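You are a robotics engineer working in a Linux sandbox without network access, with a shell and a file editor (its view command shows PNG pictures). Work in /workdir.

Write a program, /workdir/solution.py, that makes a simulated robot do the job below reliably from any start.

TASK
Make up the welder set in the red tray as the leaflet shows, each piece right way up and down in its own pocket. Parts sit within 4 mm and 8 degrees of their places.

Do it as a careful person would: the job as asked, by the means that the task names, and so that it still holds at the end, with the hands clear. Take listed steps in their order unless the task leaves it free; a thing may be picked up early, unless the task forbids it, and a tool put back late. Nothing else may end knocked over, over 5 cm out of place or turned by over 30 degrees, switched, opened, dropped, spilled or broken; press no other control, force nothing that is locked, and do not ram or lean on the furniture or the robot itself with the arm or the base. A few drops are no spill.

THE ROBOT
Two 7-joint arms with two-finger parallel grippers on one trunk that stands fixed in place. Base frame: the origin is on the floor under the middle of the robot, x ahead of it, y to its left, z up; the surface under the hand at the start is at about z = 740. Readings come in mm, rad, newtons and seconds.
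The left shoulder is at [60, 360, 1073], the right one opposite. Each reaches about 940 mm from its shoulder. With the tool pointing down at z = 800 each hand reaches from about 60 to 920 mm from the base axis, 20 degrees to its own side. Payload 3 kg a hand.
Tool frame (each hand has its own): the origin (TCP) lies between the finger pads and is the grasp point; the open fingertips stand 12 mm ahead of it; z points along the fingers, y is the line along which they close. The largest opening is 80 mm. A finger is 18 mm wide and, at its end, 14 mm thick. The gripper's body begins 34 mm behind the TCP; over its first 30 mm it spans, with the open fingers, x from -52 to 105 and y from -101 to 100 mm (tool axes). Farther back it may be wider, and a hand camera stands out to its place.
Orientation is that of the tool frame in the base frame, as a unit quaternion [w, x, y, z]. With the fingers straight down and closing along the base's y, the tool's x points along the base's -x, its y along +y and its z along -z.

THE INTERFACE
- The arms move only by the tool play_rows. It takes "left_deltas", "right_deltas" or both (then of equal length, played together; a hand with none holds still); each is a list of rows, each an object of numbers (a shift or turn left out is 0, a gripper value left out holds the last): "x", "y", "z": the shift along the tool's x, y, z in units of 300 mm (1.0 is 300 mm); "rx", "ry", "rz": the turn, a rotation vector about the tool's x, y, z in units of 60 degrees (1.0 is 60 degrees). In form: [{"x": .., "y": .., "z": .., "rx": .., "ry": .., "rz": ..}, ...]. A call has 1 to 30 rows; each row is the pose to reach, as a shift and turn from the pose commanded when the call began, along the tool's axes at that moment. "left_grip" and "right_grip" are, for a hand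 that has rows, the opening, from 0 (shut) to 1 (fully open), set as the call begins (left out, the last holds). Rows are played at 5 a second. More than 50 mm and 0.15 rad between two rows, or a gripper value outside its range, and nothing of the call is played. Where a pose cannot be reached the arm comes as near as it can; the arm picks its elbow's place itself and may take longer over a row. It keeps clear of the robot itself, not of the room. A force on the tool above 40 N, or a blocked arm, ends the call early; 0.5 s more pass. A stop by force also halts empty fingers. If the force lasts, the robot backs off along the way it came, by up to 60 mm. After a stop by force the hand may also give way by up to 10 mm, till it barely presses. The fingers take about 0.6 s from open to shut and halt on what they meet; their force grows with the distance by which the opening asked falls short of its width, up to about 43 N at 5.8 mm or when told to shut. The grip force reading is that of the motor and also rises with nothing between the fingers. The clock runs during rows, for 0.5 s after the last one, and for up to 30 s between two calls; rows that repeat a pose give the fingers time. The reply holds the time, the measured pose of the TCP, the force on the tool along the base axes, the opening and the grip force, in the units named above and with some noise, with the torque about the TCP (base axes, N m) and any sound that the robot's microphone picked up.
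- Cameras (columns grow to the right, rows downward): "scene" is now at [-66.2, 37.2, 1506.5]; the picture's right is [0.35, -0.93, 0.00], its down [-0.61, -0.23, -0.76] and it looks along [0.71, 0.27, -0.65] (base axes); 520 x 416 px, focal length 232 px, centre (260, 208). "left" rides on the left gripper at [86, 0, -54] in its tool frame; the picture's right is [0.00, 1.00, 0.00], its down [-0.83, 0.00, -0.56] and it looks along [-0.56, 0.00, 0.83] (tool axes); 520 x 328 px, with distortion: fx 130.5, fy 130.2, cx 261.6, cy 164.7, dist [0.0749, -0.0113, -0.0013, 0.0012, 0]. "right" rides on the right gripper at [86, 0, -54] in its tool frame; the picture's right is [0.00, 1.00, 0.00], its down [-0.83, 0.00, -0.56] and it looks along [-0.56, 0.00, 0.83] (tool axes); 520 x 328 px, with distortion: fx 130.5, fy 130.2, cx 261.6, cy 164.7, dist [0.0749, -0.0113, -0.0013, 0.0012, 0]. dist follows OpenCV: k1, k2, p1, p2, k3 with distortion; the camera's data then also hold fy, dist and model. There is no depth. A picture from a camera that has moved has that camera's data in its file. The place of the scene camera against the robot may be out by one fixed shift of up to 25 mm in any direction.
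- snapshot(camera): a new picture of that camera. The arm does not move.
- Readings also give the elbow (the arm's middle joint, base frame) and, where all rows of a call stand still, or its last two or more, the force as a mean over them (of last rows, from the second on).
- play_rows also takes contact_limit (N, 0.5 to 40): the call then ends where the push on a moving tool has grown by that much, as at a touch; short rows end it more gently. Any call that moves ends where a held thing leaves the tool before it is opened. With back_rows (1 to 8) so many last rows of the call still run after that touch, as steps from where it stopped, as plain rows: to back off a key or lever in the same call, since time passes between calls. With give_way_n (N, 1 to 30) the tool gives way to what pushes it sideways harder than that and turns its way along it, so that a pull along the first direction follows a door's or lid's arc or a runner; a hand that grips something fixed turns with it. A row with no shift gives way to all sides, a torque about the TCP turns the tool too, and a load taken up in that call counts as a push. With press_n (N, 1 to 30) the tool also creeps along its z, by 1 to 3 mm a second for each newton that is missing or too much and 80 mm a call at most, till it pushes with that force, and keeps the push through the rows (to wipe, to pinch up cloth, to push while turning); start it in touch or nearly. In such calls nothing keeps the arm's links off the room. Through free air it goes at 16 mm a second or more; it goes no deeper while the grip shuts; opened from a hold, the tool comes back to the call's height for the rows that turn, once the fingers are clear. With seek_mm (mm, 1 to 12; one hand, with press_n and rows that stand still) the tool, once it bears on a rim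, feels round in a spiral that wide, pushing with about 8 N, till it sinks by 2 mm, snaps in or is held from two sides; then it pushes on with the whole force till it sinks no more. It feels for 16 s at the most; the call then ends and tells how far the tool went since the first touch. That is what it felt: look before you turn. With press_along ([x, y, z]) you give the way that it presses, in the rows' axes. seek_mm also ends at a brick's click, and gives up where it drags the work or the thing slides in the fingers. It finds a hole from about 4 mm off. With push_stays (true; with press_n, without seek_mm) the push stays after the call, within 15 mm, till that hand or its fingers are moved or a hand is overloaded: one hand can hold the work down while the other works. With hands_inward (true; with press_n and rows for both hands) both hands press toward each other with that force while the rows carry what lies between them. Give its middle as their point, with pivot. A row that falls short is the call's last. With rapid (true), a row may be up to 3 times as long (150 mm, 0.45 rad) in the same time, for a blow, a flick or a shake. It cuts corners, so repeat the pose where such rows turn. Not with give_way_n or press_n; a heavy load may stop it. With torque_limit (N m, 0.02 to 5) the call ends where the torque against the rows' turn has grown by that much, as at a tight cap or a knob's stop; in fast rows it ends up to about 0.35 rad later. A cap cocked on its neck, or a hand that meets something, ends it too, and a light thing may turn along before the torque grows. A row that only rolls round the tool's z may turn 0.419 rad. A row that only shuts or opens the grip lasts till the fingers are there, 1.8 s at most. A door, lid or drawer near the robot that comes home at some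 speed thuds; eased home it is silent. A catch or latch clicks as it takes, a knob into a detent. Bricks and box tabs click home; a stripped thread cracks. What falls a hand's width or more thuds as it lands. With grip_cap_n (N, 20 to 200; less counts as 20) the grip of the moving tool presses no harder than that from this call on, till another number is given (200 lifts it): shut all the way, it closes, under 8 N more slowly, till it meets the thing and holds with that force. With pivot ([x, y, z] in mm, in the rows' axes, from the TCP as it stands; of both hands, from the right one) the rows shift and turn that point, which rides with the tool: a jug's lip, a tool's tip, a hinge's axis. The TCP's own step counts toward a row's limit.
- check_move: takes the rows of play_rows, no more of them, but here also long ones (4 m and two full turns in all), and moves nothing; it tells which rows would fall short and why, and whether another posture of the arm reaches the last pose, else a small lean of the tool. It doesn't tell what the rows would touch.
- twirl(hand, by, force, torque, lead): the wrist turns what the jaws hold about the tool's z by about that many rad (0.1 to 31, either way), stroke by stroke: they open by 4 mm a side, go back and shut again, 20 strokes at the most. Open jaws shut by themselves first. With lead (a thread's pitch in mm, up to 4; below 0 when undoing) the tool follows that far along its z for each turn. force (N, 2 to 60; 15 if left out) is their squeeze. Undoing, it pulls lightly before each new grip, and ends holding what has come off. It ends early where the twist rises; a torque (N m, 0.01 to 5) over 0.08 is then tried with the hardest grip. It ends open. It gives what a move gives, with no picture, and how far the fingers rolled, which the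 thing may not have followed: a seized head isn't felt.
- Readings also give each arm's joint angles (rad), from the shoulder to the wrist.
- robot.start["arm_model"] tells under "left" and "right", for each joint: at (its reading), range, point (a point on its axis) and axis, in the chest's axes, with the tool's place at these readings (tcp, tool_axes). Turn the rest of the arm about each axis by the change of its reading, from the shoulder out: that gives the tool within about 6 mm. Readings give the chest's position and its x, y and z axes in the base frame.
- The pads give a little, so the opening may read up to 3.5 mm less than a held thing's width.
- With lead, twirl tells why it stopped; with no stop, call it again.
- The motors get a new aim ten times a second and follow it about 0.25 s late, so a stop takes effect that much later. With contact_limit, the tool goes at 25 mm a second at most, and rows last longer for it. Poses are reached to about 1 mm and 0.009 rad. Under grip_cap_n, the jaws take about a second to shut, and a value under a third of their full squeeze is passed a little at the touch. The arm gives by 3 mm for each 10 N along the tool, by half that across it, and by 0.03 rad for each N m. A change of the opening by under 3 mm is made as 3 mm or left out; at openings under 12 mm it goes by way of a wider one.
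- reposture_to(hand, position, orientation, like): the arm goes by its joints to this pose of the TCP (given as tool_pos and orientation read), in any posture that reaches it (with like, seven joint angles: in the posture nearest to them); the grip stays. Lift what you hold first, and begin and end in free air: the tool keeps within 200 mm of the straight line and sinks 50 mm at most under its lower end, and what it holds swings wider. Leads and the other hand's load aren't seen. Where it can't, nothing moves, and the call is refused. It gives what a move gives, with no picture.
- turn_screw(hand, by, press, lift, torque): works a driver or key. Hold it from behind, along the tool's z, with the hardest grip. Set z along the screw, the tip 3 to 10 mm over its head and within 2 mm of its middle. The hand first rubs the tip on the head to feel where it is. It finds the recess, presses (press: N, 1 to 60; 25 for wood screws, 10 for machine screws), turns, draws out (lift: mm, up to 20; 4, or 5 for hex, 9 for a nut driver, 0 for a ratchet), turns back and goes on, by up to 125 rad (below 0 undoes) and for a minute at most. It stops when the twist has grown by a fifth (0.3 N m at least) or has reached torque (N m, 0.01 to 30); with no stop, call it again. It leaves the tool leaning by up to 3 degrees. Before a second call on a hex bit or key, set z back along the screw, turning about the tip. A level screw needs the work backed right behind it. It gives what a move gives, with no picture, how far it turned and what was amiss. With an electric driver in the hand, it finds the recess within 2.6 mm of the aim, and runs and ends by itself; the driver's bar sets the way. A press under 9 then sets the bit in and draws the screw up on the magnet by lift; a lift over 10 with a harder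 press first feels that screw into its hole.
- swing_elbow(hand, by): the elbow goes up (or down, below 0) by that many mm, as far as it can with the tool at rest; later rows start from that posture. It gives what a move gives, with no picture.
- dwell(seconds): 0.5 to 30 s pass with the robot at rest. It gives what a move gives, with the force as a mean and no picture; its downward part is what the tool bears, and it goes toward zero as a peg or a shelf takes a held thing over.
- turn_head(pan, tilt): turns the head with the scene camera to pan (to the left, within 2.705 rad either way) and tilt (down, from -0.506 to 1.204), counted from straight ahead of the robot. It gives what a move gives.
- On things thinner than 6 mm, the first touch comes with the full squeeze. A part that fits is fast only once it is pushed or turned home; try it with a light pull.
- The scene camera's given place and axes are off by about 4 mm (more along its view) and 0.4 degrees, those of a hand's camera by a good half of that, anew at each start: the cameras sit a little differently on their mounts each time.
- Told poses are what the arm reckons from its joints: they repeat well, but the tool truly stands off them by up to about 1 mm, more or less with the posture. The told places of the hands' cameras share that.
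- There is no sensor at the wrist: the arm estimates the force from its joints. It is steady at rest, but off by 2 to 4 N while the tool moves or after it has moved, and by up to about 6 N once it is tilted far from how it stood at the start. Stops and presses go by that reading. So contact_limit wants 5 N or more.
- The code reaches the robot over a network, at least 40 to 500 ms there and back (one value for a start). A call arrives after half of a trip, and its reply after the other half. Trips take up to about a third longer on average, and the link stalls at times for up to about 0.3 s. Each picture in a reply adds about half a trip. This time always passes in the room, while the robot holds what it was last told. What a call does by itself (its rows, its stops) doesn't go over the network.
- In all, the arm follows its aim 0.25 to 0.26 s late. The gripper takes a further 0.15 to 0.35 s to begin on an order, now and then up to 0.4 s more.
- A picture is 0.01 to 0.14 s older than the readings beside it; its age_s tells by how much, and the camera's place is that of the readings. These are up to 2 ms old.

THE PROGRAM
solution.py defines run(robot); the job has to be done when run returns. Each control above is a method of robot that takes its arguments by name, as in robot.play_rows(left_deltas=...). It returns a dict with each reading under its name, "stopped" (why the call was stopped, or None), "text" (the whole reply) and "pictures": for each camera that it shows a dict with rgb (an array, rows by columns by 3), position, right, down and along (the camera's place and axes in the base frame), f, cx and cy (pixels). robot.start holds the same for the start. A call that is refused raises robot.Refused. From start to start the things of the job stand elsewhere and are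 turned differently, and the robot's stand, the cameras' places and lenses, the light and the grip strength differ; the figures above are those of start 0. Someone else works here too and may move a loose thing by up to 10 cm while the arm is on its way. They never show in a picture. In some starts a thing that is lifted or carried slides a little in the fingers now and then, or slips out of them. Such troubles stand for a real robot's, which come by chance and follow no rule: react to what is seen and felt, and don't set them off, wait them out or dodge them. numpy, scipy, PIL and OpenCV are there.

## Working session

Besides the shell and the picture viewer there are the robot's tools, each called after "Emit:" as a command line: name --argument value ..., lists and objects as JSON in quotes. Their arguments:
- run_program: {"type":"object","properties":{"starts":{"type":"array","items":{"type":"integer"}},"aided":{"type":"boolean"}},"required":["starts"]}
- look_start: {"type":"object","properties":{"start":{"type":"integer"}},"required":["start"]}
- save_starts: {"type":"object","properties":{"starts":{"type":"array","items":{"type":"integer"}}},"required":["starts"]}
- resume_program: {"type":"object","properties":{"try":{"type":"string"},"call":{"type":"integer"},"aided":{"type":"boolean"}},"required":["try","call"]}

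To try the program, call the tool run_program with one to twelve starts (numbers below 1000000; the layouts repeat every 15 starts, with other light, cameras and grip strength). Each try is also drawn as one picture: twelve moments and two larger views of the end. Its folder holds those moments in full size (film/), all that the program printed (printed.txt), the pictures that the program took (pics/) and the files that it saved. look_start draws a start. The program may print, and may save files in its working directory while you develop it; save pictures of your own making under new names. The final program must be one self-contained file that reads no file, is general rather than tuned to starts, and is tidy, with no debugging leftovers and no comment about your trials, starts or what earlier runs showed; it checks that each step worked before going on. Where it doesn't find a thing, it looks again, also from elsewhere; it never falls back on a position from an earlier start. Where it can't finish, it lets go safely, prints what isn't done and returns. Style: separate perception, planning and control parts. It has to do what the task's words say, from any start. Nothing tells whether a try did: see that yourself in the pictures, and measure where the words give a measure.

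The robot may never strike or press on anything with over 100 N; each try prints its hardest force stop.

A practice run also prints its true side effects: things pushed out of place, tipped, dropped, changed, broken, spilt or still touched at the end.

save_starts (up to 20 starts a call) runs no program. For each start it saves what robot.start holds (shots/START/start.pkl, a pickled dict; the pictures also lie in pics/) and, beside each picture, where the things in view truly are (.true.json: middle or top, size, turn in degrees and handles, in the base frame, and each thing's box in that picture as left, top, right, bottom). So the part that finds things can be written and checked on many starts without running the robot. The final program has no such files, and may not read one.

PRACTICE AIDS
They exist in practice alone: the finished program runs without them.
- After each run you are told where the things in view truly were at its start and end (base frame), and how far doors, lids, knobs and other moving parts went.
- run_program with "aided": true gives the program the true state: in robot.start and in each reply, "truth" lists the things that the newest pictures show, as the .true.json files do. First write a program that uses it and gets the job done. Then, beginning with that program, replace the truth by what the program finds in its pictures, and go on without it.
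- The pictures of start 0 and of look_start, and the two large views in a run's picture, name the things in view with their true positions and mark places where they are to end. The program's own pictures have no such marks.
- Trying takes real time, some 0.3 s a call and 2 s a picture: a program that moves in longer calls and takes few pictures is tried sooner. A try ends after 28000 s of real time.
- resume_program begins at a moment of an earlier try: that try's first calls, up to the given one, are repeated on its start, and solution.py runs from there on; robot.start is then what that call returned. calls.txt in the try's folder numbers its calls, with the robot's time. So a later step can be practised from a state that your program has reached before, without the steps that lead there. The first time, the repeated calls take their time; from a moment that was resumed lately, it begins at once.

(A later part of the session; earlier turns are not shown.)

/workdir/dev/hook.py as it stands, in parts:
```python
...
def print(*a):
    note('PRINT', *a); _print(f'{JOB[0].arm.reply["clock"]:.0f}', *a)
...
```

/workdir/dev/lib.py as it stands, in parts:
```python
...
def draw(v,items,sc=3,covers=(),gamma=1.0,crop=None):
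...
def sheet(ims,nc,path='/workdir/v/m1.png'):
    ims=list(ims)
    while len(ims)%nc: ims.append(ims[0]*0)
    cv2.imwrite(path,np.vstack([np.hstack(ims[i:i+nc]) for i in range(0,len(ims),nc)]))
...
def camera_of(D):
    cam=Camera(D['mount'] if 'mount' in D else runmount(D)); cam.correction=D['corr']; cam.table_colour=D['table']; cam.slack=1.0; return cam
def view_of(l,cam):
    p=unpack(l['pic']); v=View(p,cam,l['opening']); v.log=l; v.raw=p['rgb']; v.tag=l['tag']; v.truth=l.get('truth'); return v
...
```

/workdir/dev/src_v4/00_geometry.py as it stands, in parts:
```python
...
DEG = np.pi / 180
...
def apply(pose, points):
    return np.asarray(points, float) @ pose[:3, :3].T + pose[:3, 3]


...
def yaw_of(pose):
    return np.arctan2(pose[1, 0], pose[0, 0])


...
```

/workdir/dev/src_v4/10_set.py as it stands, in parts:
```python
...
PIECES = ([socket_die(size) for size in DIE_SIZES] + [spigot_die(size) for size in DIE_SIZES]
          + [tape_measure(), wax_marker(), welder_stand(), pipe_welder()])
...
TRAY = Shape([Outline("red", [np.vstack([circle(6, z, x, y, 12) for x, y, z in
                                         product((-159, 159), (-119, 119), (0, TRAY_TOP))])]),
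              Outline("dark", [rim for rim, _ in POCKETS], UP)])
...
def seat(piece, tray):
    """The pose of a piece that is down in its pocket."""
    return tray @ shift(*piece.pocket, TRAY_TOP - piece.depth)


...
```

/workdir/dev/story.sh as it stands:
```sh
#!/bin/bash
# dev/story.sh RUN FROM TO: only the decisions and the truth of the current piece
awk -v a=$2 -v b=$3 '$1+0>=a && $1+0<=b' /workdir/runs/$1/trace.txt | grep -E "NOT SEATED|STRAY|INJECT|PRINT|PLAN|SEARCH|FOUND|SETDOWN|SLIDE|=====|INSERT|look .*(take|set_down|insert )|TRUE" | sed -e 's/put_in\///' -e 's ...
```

```bash
cd /workdir; grep -E "^ *(11[67][0-9]|124[0-9]|133[0-9]|140[0-9]|148[0-9]|155[0-9])\.[0-9] +play_rows" runs/031_start15/trace.txt | sed 's/ M \[[^]]*\]//; s/ J \[[^]]*\]/ /' | grep "contact\|grip': 0.0" | cut -c1-170;  dev/story.sh 031_start91 790 1100 170
```

```text
 1168.8     play_rows 8 {'contact_limit': 8} [528.2  96.2 772.4] [ -4.5  21.8 -12.7] F [0.1, 1.2, -0.8] o 47.0  
 1171.0     play_rows 1 {'left_grip': 0.0} [528.2  96.3 772.5] [ -4.5  21.8 -12.6] F [0.0, 1.8, -0.4] o 10.5  
 1243.4     play_rows 8 {'contact_limit': 8} [525.3  80.8 773.3] [ -4.4  22.7 -13. ] F [-0.1, 2.2, -0.4] o 44.1  
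 1245.7     play_rows 1 {'left_grip': 0.0} [525.6  80.7 773.7] [ -4.2  22.8 -12.8] F [0.8, 3.0, 2.7] o 10.7  
 1330.8     play_rows 1 {'left_grip': 0.0} [514.1  66.  773.7] [-189.6  -23.1    0. ] F [2.0, 2.0, 4.1] o 9.4  
 1400.5     play_rows 8 {'contact_limit': 8} [560.2  43.8 773.3] [-180.2  -22.8   10.5] F [-0.4, 2.3, -0.8] o 47.0  
 1402.8     play_rows 1 {'left_grip': 0.0} [559.7  43.9 773.3] [-180.2  -22.8   10.6] F [-0.2, 1.7, -0.9] o 9.2  
 1484.8     play_rows 8 {'contact_limit': 8} [521.5  31.7 773.9] [ 1.6 23.3 -7.8] F [-0.7, 0.9, 1.2] o 44.1  
 1487.0     play_rows 1 {'left_grip': 0.0} [521.6  31.9 774.3] [ 1.6 23.3 -7.6] F [-0.2, 0.6, 2.0] o 10.1  
 1556.0     play_rows 7 {'contact_limit': 8} [538.9  19.  777. ] [36.7 22.3 20.5] F [0.4, -1.0, 2.0] o 55.0  
 1558.1     play_rows 1 {'left_grip': 0.0} [538.5  18.7 778.1] [37.1 22.7 20. ] F [0.2, 0.3, 4.1] o 13.7  
 790.3 look 111 take ([596, 593, 760], -77, 90
 790.3 SETDOWN [390. 551. 759.5] tilt 90 drop -24.4
 795.3 look 112 set_down/check_load ([388, 571, 816], 126, 90
 804.3 SEARCH welder stand [390.3 550.8 760. ]
 823.4 NOT SEATED welder stand 3
 823.4 STRAY welder stand 3 views 0.75/337 [389.6 570.6 759.3] tilt 91 TRUE ([389, 570, 760], 90)
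 845.8 STRAY welder stand 6 views 0.76/662 [389.7 570.5 759.4] tilt 91 TRUE ([389, 570, 760], 90)
 845.8 PLAN welder stand 16.2 False [401.6 565.4 773.3 -9.4 -23.2 -10.3] open 47
 871.5 look 119 take/check_piece ([389, 570, 760], -90, 90
 878.3 PRINT welder stand: the fingers did not shut on it.
 878.3 SEARCH welder stand [401.6 565.4 773.3]
 899.4 NOT SEATED welder stand 3
 899.4 STRAY welder stand 3 views 0.74/329 [392.6 585.8 759.3] tilt 90 TRUE ([392, 586, 760], 90)
 923.6 STRAY welder stand 6 views 0.76/652 [392.5 585.6 759.2] tilt 91 TRUE ([392, 586, 760], 90)
 923.6 PLAN welder stand 20.9 False [393.6 579.5 773.2 -28.5 -23. 10.3] open 45
 951.3 look 126 take/check_piece ([392, 586, 760], -98, 90
 957.9 PRINT welder stand: the fingers did not shut on it.
 957.9 SEARCH welder stand [393.6 579.5 773.2]
 978.6 NOT SEATED welder stand 3
 978.6 STRAY welder stand 3 views 0.68/325 [402. 600.3 759.3] tilt 89 TRUE ([401, 600, 760], 90)
 999.4 STRAY welder stand 6 views 0.70/641 [402.1 600.1 759.5] tilt 89 TRUE ([401, 600, 760], 90)
 999.4 PLAN welder stand 18.4 False [398.5 595.5 778.5 -37.8 -20.9 -12.9] open 47
 1031 look 133 take/check_piece ([401, 600, 760], -118, 90
 1036.2 look 134 take ([410, 608, 766], -132, 67
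 1036.2 SETDOWN [348.5 690. 751.7] tilt 37 drop -1.2
 1046 look 135 set_down/check_load ([361, 689, 830], 178, 17
 1053.5 SEARCH welder stand [348.7 690.1 743.8]
 1070.8 NOT SEATED welder stand 3
 1070.8 STRAY welder stand 3 views 0.73/296 [359.6 691. 758.7] tilt 0 TRUE ([358, 690, 759], 0)
 1070.8 PLAN welder stand 0 True [359.6 691. 768.2 85.4 0. 0. ] open 62
 1083.2 look 139 take/check_piece ([358, 690, 759], 175, 0
 1088.7 look 140 take ([359, 690, 759], 175, 0
 1088.7 INSERT drop 8.6 cost 4.9
 1097.7 SLIDE [-0. -0. 4. 0. 0. 0.]
 1097.7 PRINT welder stand: it has slid in the fingers.
 1097.7 INSERT drop 4.6 cost 3.4
```

```bash
cd /workdir/dev; cat > t_o.py <<'E'
from lib import *
D=pickle.load(open('/workdir/runs/031_start15/log.pkl','rb')); cam=camera_of(D); ims=[]
for i in list(range(196,232))+list(range(254,262)):
    l=D['log'][i]; T={t['name']:t for t in l['truth']}; t=T.get('moulded set tray'); s=T.get('welder stand'); m=T.get('wax marker')
    if 'insert' in l['tag']: print(i,l['clock'],l['tag'][-22:],l['tray'][:3,3].round(1),round(yaw_of(l['tray'])/DEG,1),t and (t['centre'][:2],t['yaw']),'seat',seat(PIECES[10],l['tray'])[:2,3].round(1),'stand',s['centre'],s['yaw'],s['tilt'],'est',None if l['held'] is None else apply(l['tool']@l['held'],(0,0,19)).round(1),m and m['centre'])
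for i in (227,228,229,230,231,256):
    l=D['log'][i]; v=view_of(l,cam); ims.append(draw(v,[(TRAY,l['tray'])],3,gamma=.7,crop=(seat(PIECES[10],l['tray'])[:3,3]+(0,0,14),170,130)))
sheet(ims,3)
E
python3 t_o.py; grep "follow_tray" ../runs/031_start15/trace.txt | awk '$1>1600' | head -12
```

```text
200 1614.8 t_in/insert/check_load [609.7 369.6 739.4] -89.0 ([609.0, 371.0], -89.0) seat [549.6 256.6] stand [550.0, 256.0, 807.0] 91.0 0 est [550.2 256.8 806.5] [551.0, 221.0, 765.0]
201 1616.7 t_in/insert/check_load [609.6 369.6 739.4] -89.1 ([609.0, 371.0], -89.0) seat [549.5 256.6] stand [550.0, 256.0, 791.0] 91.0 0 est [550.1 256.3 790. ] [551.0, 221.0, 765.0]
202 1630.3 t_in/insert/check_load [609.8 369.8 739.4] -89.0 ([609.0, 371.0], -89.0) seat [549.7 256.8] stand [548.0, 256.0, 790.0] 91.0 1 est [548.  257.1 789.4] [551.0, 221.0, 765.0]
203 1637.9 t_in/insert/check_load [609.6 369.5 739.4] -89.1 ([609.0, 371.0], -89.0) seat [549.4 256.5] stand [550.0, 255.0, 791.0] 91.0 4 est [550.4 255.9 790.2] [551.0, 221.0, 765.0]
204 1650.6 t_in/insert/check_load [610.  369.4 739.4] -89.0 ([609.0, 371.0], -89.0) seat [549.9 256.4] stand [550.0, 255.0, 791.0] 91.0 2 est [549.7 255.8 790.3] [551.0, 221.0, 765.0]
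209 1688.4 t_in/insert/check_load [609.5 369.8 739.4] -89.1 ([609.0, 371.0], -89.0) seat [549.3 256.8] stand [550.0, 256.0, 808.0] 91.0 0 est [549.9 256.9 806.8] [550.0, 221.0, 765.0]
210 1690.3 t_in/insert/check_load [609.6 369.7 739.4] -89.1 ([609.0, 371.0], -89.0) seat [549.4 256.8] stand [550.0, 256.0, 792.0] 91.0 0 est [550.  256.3 790.9] [550.0, 221.0, 765.0]
211 1698.1 t_in/insert/check_load [609.7 369.8 739.4] -89.2 ([609.0, 371.0], -89.0) seat [549.3 256.9] stand [550.0, 256.0, 791.0] 91.0 4 est [550.2 257.1 790.5] [550.0, 221.0, 765.0]
212 1710.5 t_in/insert/check_load [609.7 369.6 739.4] -89.1 ([609.0, 371.0], -89.0) seat [549.5 256.6] stand [549.0, 256.0, 790.0] 91.0 1 est [548.8 256.7 790.1] [550.0, 221.0, 765.0]
213 1718.6 t_in/insert/check_load [609.5 369.6 739.4] -89.2 ([609.0, 371.0], -89.0) seat [549.1 256.7] stand [550.0, 255.0, 792.0] 91.0 3 est [550.6 255.9 792. ] [550.0, 221.0, 765.0]
218 1750.6 t_in/insert/check_load [609.7 369.6 739.4] -89.1 ([609.0, 371.0], -89.0) seat [549.5 256.6] stand [549.0, 256.0, 806.0] 91.0 0 est [549.4 257.1 805.6] [550.0, 221.0, 765.0]
219 1752.5 t_in/insert/check_load [609.4 369.5 739.4] -89.2 ([609.0, 371.0], -89.0) seat [549.  256.6] stand [549.0, 256.0, 790.0] 91.0 0 est [548.7 257.1 790.4] [550.0, 221.0, 765.0]
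220 1766.2 t_in/insert/check_load [609.6 369.8 739.4] -89.2 ([609.0, 371.0], -89.0) seat [549.2 257. ] stand [547.0, 257.0, 791.0] 91.0 1 est [547.5 257.5 789.6] [550.0, 221.0, 765.0]
221 1778.7 t_in/insert/check_load [609.4 369.2 739.4] -89.2 ([609.0, 371.0], -89.0) seat [548.9 256.3] stand [547.0, 255.0, 791.0] 91.0 1 est [546.9 256.3 789.6] [550.0, 221.0, 765.0]
222 1788.8 t_in/insert/check_load [609.3 369.6 739.4] -89.2 ([609.0, 370.0], -89.0) seat [548.9 256.8] stand [546.0, 256.0, 791.0] 91.0 1 est [545.9 256.4 789.2] [550.0, 221.0, 765.0]
227 1822.4 t_in/insert/check_load [609.3 369.3 739.4] -89.3 ([609.0, 370.0], -89.0) seat [548.7 256.5] stand [550.0, 256.0, 807.0] 90.0 0 est [549.8 256.6 806.6] [550.0, 221.0, 765.0]
228 1824.2 t_in/insert/check_load [608.9 369.5 739.4] -89.2 ([609.0, 370.0], -89.0) seat [548.5 256.6] stand [549.0, 255.0, 791.0] 90.0 0 est [548.6 255.8 790.1] [550.0, 221.0, 765.0]
229 1832.0 t_in/insert/check_load [609.3 369.6 739.4] -89.3 ([609.0, 370.0], -89.0) seat [548.7 256.8] stand [549.0, 256.0, 790.0] 91.0 3 est [548.9 257.3 789.9] [550.0, 221.0, 765.0]
230 1842.0 t_in/insert/check_load [609.5 369.6 739.4] -89.2 ([608.0, 370.0], -89.0) seat [548.9 256.8] stand [543.0, 256.0, 788.0] 91.0 2 est [543.2 257.  787.7] [549.0, 221.0, 765.0]
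231 1853.2 t_in/insert/check_load [609.  369.2 739.4] -89.5 ([608.0, 370.0], -89.0) seat [548.  256.7] stand [546.0, 255.0, 791.0] 91.0 1 est [545.6 255.5 790.7] [549.0, 221.0, 765.0]
256 2029.7 t_in/insert/check_load [609.1 369.3 739.4] -89.5 ([608.0, 370.0], -89.0) seat [548.2 256.7] stand [548.0, 256.0, 808.0] 91.0 0 est [547.8 256.9 807.2] [549.0, 221.0, 765.0]
257 2033.7 _in/insert/look_around [609.1 369.3 739.4] -89.5 ([608.0, 370.0], -89.0) seat [548.2 256.7] stand [608.0, 369.0, 861.0] 106.0 0 est [607.9 370.  860.4] [549.0, 221.0, 765.0]
258 2042.4 _in/insert/look_around [609.1 369.3 739.4] -89.5 ([608.0, 370.0], -89.0) seat [548.2 256.7] stand [610.0, 369.0, 861.0] -139.0 0 est [608.9 368.2 860.1] [549.0, 221.0, 765.0]
259 2050.9 _in/insert/look_around [609.1 369.3 739.4] -89.5 ([608.0, 370.0], -89.0) seat [548.2 256.7] stand [609.0, 370.0, 861.0] -24.0 0 est [610.6 369.4 860. ] [549.0, 221.0, 765.0]
260 2070.2 t_in/insert/check_load [609.1 369.2 739.4] -89.5 ([608.0, 370.0], -89.0) seat [548.1 256.6] stand [548.0, 256.0, 791.0] 90.0 0 est [548.4 257.  790.5] [549.0, 221.0, 765.0]
261 2084.3 t_in/insert/check_load [609.1 369.2 739.4] -89.5 ([608.0, 370.0], -89.0) seat [548.1 256.6] stand [544.0, 256.0, 790.0] 90.0 2 est [543.5 257.1 789.2] [549.0, 221.0, 765.0]
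 1614.8       fit follow_tray [] 0.83 164 [-0. -0.  0.] [-0.  -0.  -0.1]
 1616.7       fit follow_tray [] 0.84 147 [0.1 0.2 0. ] [-0. -0.  0.]
 1630.3       fit follow_tray [] 0.85 149 [-0.2 -0.3  0. ] [-0. -0. -0.]
 1637.9       fit follow_tray [] 0.89 156 [ 0.4 -0.1  0. ] [-0. -0.  0.]
 1650.6       fit follow_tray [] 0.90 142 [-0.5  0.4  0. ] [-0.  -0.  -0.1]
 1666.2       fit follow_tray [] 0.89 38 [-0.3  0.4  0. ] [ 0.  -0.   0.1]
 1688.4       fit follow_tray [] 0.83 168 [ 0.2 -0.1  0. ] [-0. -0. -0.]
 1690.3       fit follow_tray [] 0.86 144 [0.1 0.1 0. ] [-0.  -0.  -0.1]
 1698.1       fit follow_tray [] 0.82 156 [-0.  -0.2  0. ] [ 0.  -0.   0.1]
 1710.5       fit follow_tray [] 0.92 144 [-0.2 -0.1  0. ] [-0.  -0.  -0.1]
 1718.6       fit follow_tray [] 0.85 160 [0.3 0.1 0. ] [-0.  -0.   0.1]
 1729.2       fit follow_tray [] 0.93 43 [-0.7  0.6 -0. ] [ 0.  -0.   0.2]
```

View /workdir/v/m1.png

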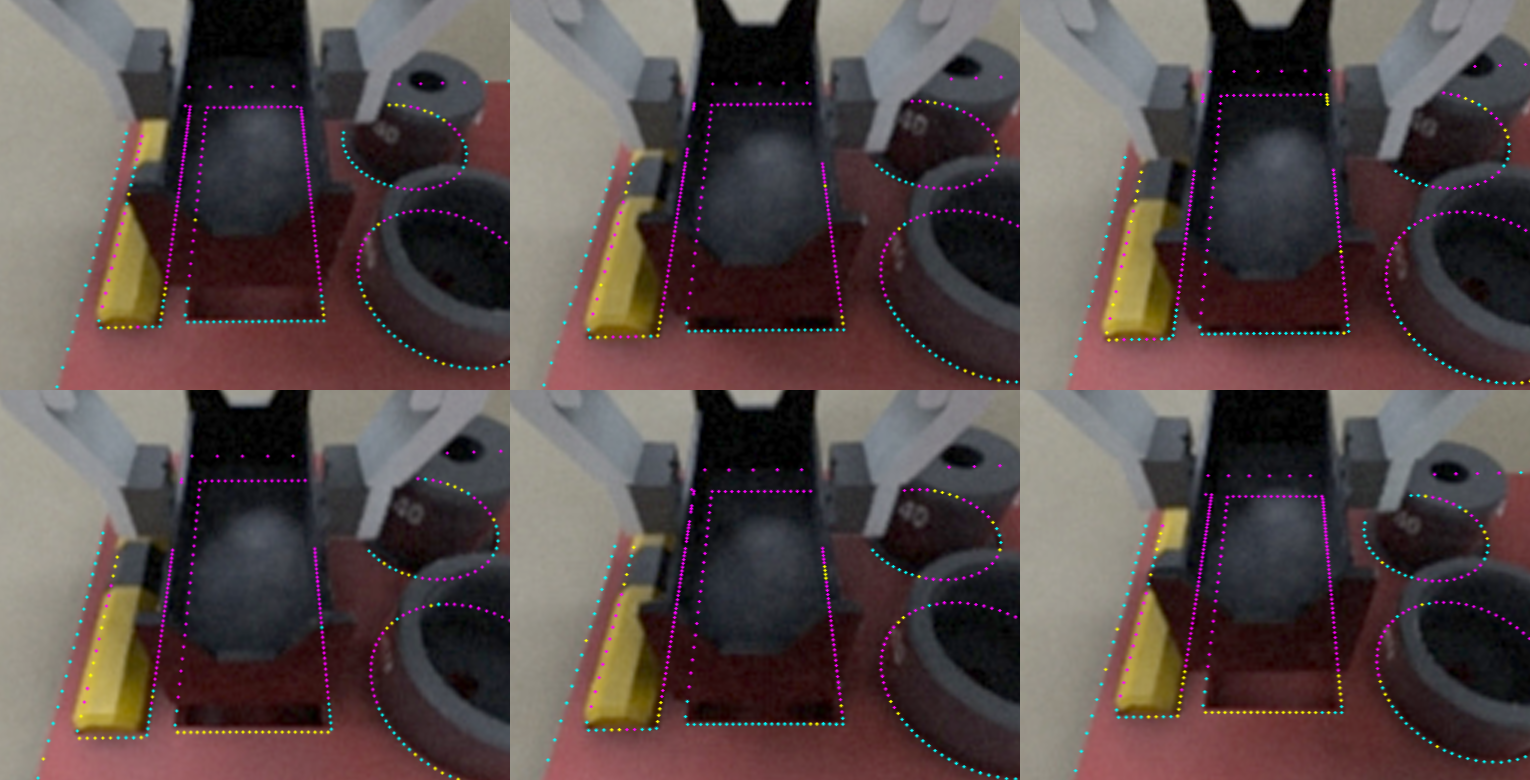

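```bash
cd /workdir; ls; ls dev src; wc -l src/*.py; cat dev/build.sh
```

```text
__pycache__
dev
pics
runs
shots
solution.py
src
start0
v
dev:
ba_tray.py
base.py
base2.py
build.sh
cal.pkl
cam0.py
cases.py
collect.py
e1.py
e10.py
e2.py
e3.py
e4.py
e5.py
e6.py
e7.py
e8.py
e9.py
ed.py
events.py
held2.py
helderr.py
hook.py
hover.py
inhand.py
inject.py
kin.py
layouts.py
lib.py
misplace.py
mk.py
mk.sh
mont.py
mount.py
only.py
pairs.py
plain.py
seatcases.py
seats.py
seeks.py
sf1.py
sf2.py
sf3.py
shapefit.py
slips.py
src_v1
src_v2
src_v2b
src_v3
src_v4
story.sh
t_bend.py
t_cal.py
t_checks.py
t_end.py
t_find.py
t_hand.py
t_lab.py
t_o.py
t_plan.py
t_rank.py
t_seat2.py
t_seat2b.py
t_seated.py
t_slide.py
t_sp.py
t_stray.py
t_stray2.py
t_stray3.py
t_tumble.py
t_w.py
tr.sh
truths.pkl
two.sh
world0.pkl
world1.pkl
world10.pkl
world11.pkl
world12.pkl
world13.pkl
world14.pkl
world2.pkl
world3.pkl
world4.pkl
world5.pkl
world6.pkl
world7.pkl
world8.pkl
world9.pkl

src:
00_geometry.py
10_set.py
20_view.py
25_find.py
26_stray.py
27_check.py
30_plan.py
40_control.py
50_job.py
  113 src/00_geometry.py
  235 src/10_set.py
  314 src/20_view.py
  242 src/25_find.py
  157 src/26_stray.py
   96 src/27_check.py
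  387 src/30_plan.py
  157 src/40_control.py
  367 src/50_job.py
 2068 total
#!/bin/bash
# dev/build.sh [extra files]: solution.py = all of src + extras (dev/hook.py for logging)
cd /workdir; cat src/*.py "$@" > solution.py; python3 -m py_compile solution.py && wc -l solution.py
```

```bash
cd /workdir; cat src/50_job.py
```

```text
# ======================================================================================
# The job
# ======================================================================================

ROUNDS = 3
ATTEMPTS = 16

# Stances of the tool, high above everything, that show the table from all sides.
SURVEY = np.array([(470, 782, 1030, 40, 0, 18), (515, 380, 1010, 0, 0, 10),
                   (470, 18, 1030, -40, 0, 18), (695, 84, 1070, -200, 0, 15),
                   (645, 400, 1060, -180, 0, 10), (660, 725, 1070, -150, 0, 15),
                   (440, 400, 1010, -170, 0, 0)]) * (1, 1, 1, DEG, DEG, DEG)
SEARCH_SPOTS = np.array(list(product((380, 590, 780), (0, 220, 440, 660, 860), (TABLE_Z,))))
NUDGES = ((0, 0), (0, 0), (1.3, 0.9), (-1.3, -0.9))


@dataclass
class Load:
    piece: Piece
    grasp: Grasp
    view: View              # shows it held like that
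    nudges: list            # the tries at its pocket that are left; then it goes on the table

    def pose_at(self, tool):
        return tool @ self.grasp.held

    def tool_for(self, pose):
        return pose @ inverse(self.grasp.held)

    def bodies_at(self, tool):
        return self.piece.shape.bodies_at(self.pose_at(tool))


class Job:
    def __init__(self, robot):
        self.arm, self.world, self.load = Arm(robot), World(), None

    # ---- getting about

    def riders(self, opening=FULL_OPENING):
        """Points all over the hand and what it holds."""
        if self.load:
            load = apply(self.load.grasp.held, load_points(self.load.piece))
            return np.vstack([hand_points(round(self.arm.opening)), load])
        return np.vstack([hand_points(round(self.arm.opening)), hand_points(opening)])

    def route_to(self, pose, obstacles, opening=FULL_OPENING):
        """A load is carried low, and the empty hand goes above anything that may be moved."""
        clearance, least = (13, 44) if self.load else (20, 72)
        return plan_route(obstacles, self.arm.aim, pose, self.riders(opening), clearance,
                          self.world.table + least + 50 * self.arm.bumped)

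    def go(self, pose, obstacles, opening=FULL_OPENING):
        self.arm.travel(self.route_to(pose, obstacles, opening), None if self.load else opening)

    def carry(self, pose):
        """Carries the load to above a pose of the tool."""
        try:
            self.arm.travel(self.route_to(pose, Obstacles(self.world))[:-1])
        except Shortfall:
            self.world.mishaps.append(pose)
            raise

    # ---- looking

    def look_around(self, spot, height=130, aside=0):
        """Three pictures of a spot from different sides; `aside` brings the camera over it."""
        arm, obstacles = self.arm, Obstacles(self.world)
        middle = easy_heading(spot)
        side = 1 if stances_of(arm.aim)[3] > easy_heading(arm.aim[:3, 3]) else -1
        views = []
        for twist in np.array([115, 0, -115]) * DEG * side:
            place = apply(shift(*spot) @ turn(z=middle + twist), (-aside, 0, 0))
            with suppress(Shortfall):
                self.go(plan_outlook(obstacles, place, twist, height, self.riders()), obstacles)
            views.append(arm.look())
        return views

    def survey(self):
        """Finds the tray, the leaflet and the pieces, and learns how the camera sits."""
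        arm, world = self.arm, self.world
        arm.park_right_arm()
        arm.rise(max(1040 - arm.aim[2, 3], 0))
        views = []
        for nearer in (0, 35):
            for stance in SURVEY:
                arm.travel([stance - (nearer, 0, nearer / 2, 0, 0, 0)], FULL_OPENING)
                views.append(arm.look())
            arm.camera.table_colour = table_colour(views)
            tray = find_tray(views, TABLE_Z, 0.2)
            if tray is not None:
                break
        else:
            raise Setback("the tray is nowhere to be seen")
        world.tray = calibrate(arm.camera, views, tray)
        world.leaflet = find_leaflet(views, world.tray)
        map_clutter(world, views)
        views += self.look_around(world.tray[:3, 3], 110)
        world.tray = calibrate(arm.camera, views, world.tray)
        find_pieces(world, views)
        map_clutter(world, views)
        world.lost = {piece: world.tray[:3, 3] for piece in PIECES if piece not in world.loose}

    def look_for_strays(self, spot):
        """Looks for the lost pieces round a spot; tells whether that turned one up."""
        world, views = self.world, self.look_around(spot)
        notice_changes(world, views)
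        for piece in world.lost if follow_tray(world, views) else ():
            if is_seated(world, views, piece):
                world.tick_off(piece)
                return True
        piece, fit = likeliest_stray(world, views, spot)
        if fit.score > 0.15 and not (fit.score > 0.6 and stands_flat(fit.pose)):
            spot = apply(fit.pose, piece.middle)
            views += self.look_around(spot, max(spot[2] - TABLE_Z + 70, 110), 40)
            piece, fit = likeliest_stray(world, views, spot)
        if fit.score < 0.4:
            return False
        if stands_flat(fit.pose) and distance(fit.pose, seat(piece, world.tray)) < 3:
            world.tick_off(piece)
        else:
            world.enter(piece, fit.pose)
        return True

    def search(self, piece):
        """Looks for a lost piece where it was last, then ever further from there."""
        world, last = self.world, self.world.lost[piece]
        for spot in [last] + sorted(SEARCH_SPOTS, key=lambda spot: np.linalg.norm(spot - last)):
            for _ in PIECES:
                if piece not in world.lost:
                    return
                if not self.look_for_strays(spot):
                    break
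        del world.lost[piece]
        print(f"The {piece.name} is nowhere to be seen.")

    def check_piece(self, piece):
        """Takes a close look at a piece from above; tells how it has moved."""
        world, view = self.world, self.arm.look()
        pose = world.loose[piece]
        if stands_flat(pose):
            best, fit = identify(world, view, piece)
            if fit.score < 0.4:
                world.lose(piece, pose[:3, 3])
            elif best is not piece:
                world.loose[piece], world.loose[best] = world.loose[best], fit.pose
                raise Setback(f"the {best.name} was mistaken for it")
            else:
                world.loose[piece] = fit.pose
        elif colour_share([view], piece, pose, world.bodies(piece)) < 0.3:
            world.lose(piece, pose[:3, 3])
        notice_changes(world, [view])
        if world.lost:
            raise Setback("something has been moved")
        return world.loose[piece] @ inverse(pose)

    def check_load(self):
        """Takes a look at the load and the tray; tells whether the tray was to be seen."""
        load, view = self.load, self.arm.look()
        slide = slide_between(load.view, view, load.piece, load.grasp.held)
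        if slide is not None:
            load.grasp.held, load.view = slide @ load.grasp.held, view
            raise Setback("it has slid in the fingers")
        notice_changes(self.world, [view])
        return follow_tray(self.world, [view], load.bodies_at(view.tool))

    # ---- taking

    def take(self, piece):
        arm, world = self.arm, self.world
        obstacles = Obstacles(world)
        grasp, for_pocket = plan_taking(world, piece, obstacles)
        if grasp is None:
            world.lose(piece, world.loose[piece][:3, 3])
            raise Setback("there is no way to take it")
        top = apply(world.loose[piece], piece.corners)[:, 2].max()
        above = shift(z=top + 20 + FINGERTIP - grasp.tool[2, 3])
        world.mishaps.append(grasp.tool)
        self.go(above @ grasp.tool, obstacles, grasp.opening)
        tool = self.check_piece(piece) @ grasp.tool
        if distance(tool, grasp.tool) > 5 or angle_between(tool, grasp.tool) > 8 * DEG:
            raise Setback("it is not quite where it was")
        arm.move(above @ tool)
        if arm.feel(tool, 8) > 3:
            world.lose(piece, tool[:3, 3])
            raise Setback("the fingers met something on the way down")
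        arm.grip(0)
        if abs(arm.opening - grasp.width) > 0.45 * grasp.width:
            arm.grip(grasp.opening)
            world.lose(piece, tool[:3, 3])
            raise Setback("the fingers did not shut on it")
        arm.hold, self.load = arm.opening, Load(piece, grasp, arm.look(), [])
        world.mishaps.pop()
        del world.loose[piece]
        if for_pocket and abs(arm.opening + 1 - grasp.width) < 3:
            held = held_pose(self.load.view, piece, tool @ grasp.held, world.bodies())
            if held is not None:
                grasp.held, self.load.nudges = held, list(NUDGES)

    # ---- putting down

    def put_down(self):
        """Puts the load into its pocket if it is held well for that, else on the table."""
        world, load = self.world, self.load
        obstacles = Obstacles(world)
        if load.nudges:
            if placing := plan_placing(load.grasp, pocket_goals(world, load.piece), obstacles):
                return self.insert(placing)
        for goals in table_goals(world, load.piece, obstacles, load.pose_at(self.arm.aim)):
            if placing := plan_placing(load.grasp, goals, obstacles):
                return self.set_down(placing)
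        self.put_down_here()

    def put_down_here(self):
        self.arm.feel(shift(z=self.world.table - self.arm.aim[2, 3]) @ self.arm.aim, 6)
        self.let_go()

    def let_go(self):
        """Opens and rises; from a piece that is still to right itself the fingers draw back."""
        arm, piece, pose = self.arm, self.load.piece, self.load.pose_at(self.arm.pose)
        self.load = None
        self.world.lose(piece, pose[:3, 3])
        arm.grip(arm.opening + 1 + 2 * RELEASE_GAP)
        if tilt_of(pose) > 20 * DEG:
            arm.move(arm.aim @ shift(z=-20))
        arm.rise(max(apply(pose, piece.corners)[:, 2].max() + 20 + FINGERTIP - arm.aim[2, 3], 5))

    def set_down(self, placing):
        """Stands the load on the table."""
        arm, world, piece = self.arm, self.world, self.load.piece
        tool = self.load.tool_for(placing.goal)
        self.carry(tool)
        self.check_load()
        if arm.feel(shift(z=-8) @ tool, 7, 4.0) > 8 + 13:
            world.mishaps.append(tool)
            raise Setback("something is in the way on the table")
        self.let_go()
        pose = levelled(piece, placing.goal, world.table)
        if stands_flat(pose):
            fit = refit(arm.look(), piece, pose, world.bodies())
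            if fit.score > 0.6:
                world.enter(piece, fit.pose)

    def push_in(self, poses):
        """Takes the tool through poses that lead into a pocket; tells whether the load got in."""
        arm = self.arm
        arm.move(poses[0])
        if all(arm.ease_to(shift(*(arm.aim - last)[:2, 3]) @ pose)
               for last, pose in zip(poses, poses[1:])):
            return True
        if self.load.piece.is_slender:
            return False
        self.check_load()
        arm.seek()
        return arm.pose[2, 3] < poses[-1][2, 3] + 2.5

    def insert(self, placing):
        """Puts the load into its pocket; it counts as lost until it is seen to be seated."""
        arm, world, load, piece = self.arm, self.world, self.load, self.load.piece
        goal, above = inverse(world.tray) @ placing.goal, shift(z=piece.depth + 8)
        entry = plan_entry(piece, load.grasp.held, placing)

        def tool(offset):
            return load.tool_for(world.tray @ goal @ offset)

        aimed = tool(above)
        self.carry(aimed)
        if not (seen := self.check_load()):
            follow_tray(world, self.look_around(world.tray[:3, 3]))
        if distance(tool(above), aimed) > 8 or angle_between(tool(above), aimed) > 3 * DEG:
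            raise Setback("the tray has been moved")
        if not seen:
            self.carry(aimed)
        if arm.feel(tool(above), 8) > 3:
            load.nudges.clear()
        while load.nudges:
            nudge = shift(*load.nudges.pop(0))
            self.check_load()
            if self.push_in([tool(offset) @ nudge for offset in entry]):
                return self.release()
            arm.rise(tool(above)[2, 3] - arm.aim[2, 3])
        raise Setback("it does not go into its pocket")

    def release(self):
        """Lets the load go in its pocket, and looks whether it is right down.

        The marker would roll if it fell, so it goes on down till it or the fingertips touch.
        """
        world, piece = self.world, self.load.piece
        pose = seat(piece, world.tray)
        if piece.is_slender:
            self.check_load()
        if piece.kind == "marker":
            self.arm.ease_to(shift(z=-4) @ self.arm.aim)
        self.let_go()
        views = self.look_around(pose[:3, 3], 110) if piece.is_slender else [self.arm.look()]
        follow_tray(world, views, piece.shape.bodies_at(pose))
        if is_seated(world, views, piece):
            world.tick_off(piece)

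    # ---- the whole

    def advance(self, piece):
        """Finds what is lost, takes the piece unless it is held, and puts it down."""
        world = self.world
        while world.lost and not self.load:
            self.search(piece if piece in world.lost else next(iter(world.lost)))
        if piece in world.loose:
            self.take(piece)
        if self.load:
            self.put_down()

    def put_in(self, piece):
        """Works on a piece till it is seated, or gives up on it with the hand empty."""
        world, self.arm.bumped = self.world, False
        if piece not in world.loose and piece not in world.lost:
            world.lose(piece, world.tray[:3, 3])
        for attempt in range(2 * ATTEMPTS):
            wanted = piece in world.loose or piece in world.lost
            if not self.load and (attempt >= ATTEMPTS or not wanted):
                world.lost.pop(piece, None)
                return
            if attempt >= ATTEMPTS:
                self.load.nudges.clear()
            try:
                self.advance(piece)
            except Setback as setback:
                print(f"{piece.name}: {setback}.")
                if self.load and self.arm.hold is None:
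                    world.lose(piece, self.load.pose_at(self.arm.pose)[:3, 3])
                    self.load = None
        raise Setback(f"the {piece.name} cannot be put down")

    def inspect(self):
        """Looks the tray over, and takes what is not seated off the list of what is done."""
        world = self.world
        views = self.look_around(world.tray[:3, 3])
        follow_tray(world, views)
        for piece in [piece for piece in world.seated if not is_seated(world, views, piece)]:
            world.lose(piece, seat(piece, world.tray)[:3, 3])

    def do(self):
        self.survey()
        for _ in range(ROUNDS):
            for piece in PIECES:
                if piece not in self.world.seated:
                    self.put_in(piece)
            self.inspect()
            if len(self.world.seated) == len(PIECES):
                return

    def withdraw(self):
        """Sets down whatever is still held, and takes the hand up, clear of everything."""
        if self.load:
            self.put_down_here()
        self.arm.rise(max(TABLE_Z + 230 - self.arm.aim[2, 3], 0))


def run(robot):
    job = Job(robot)
    for stage in (job.do, job.withdraw):
        try:
            stage()
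        except Setback as setback:
            print(f"Stopped: {setback}.")
    missing = [piece.name for piece in PIECES if piece not in job.world.seated]
    print(f"Not done: {', '.join(missing)}." if missing else "The welder set is made up.")
```

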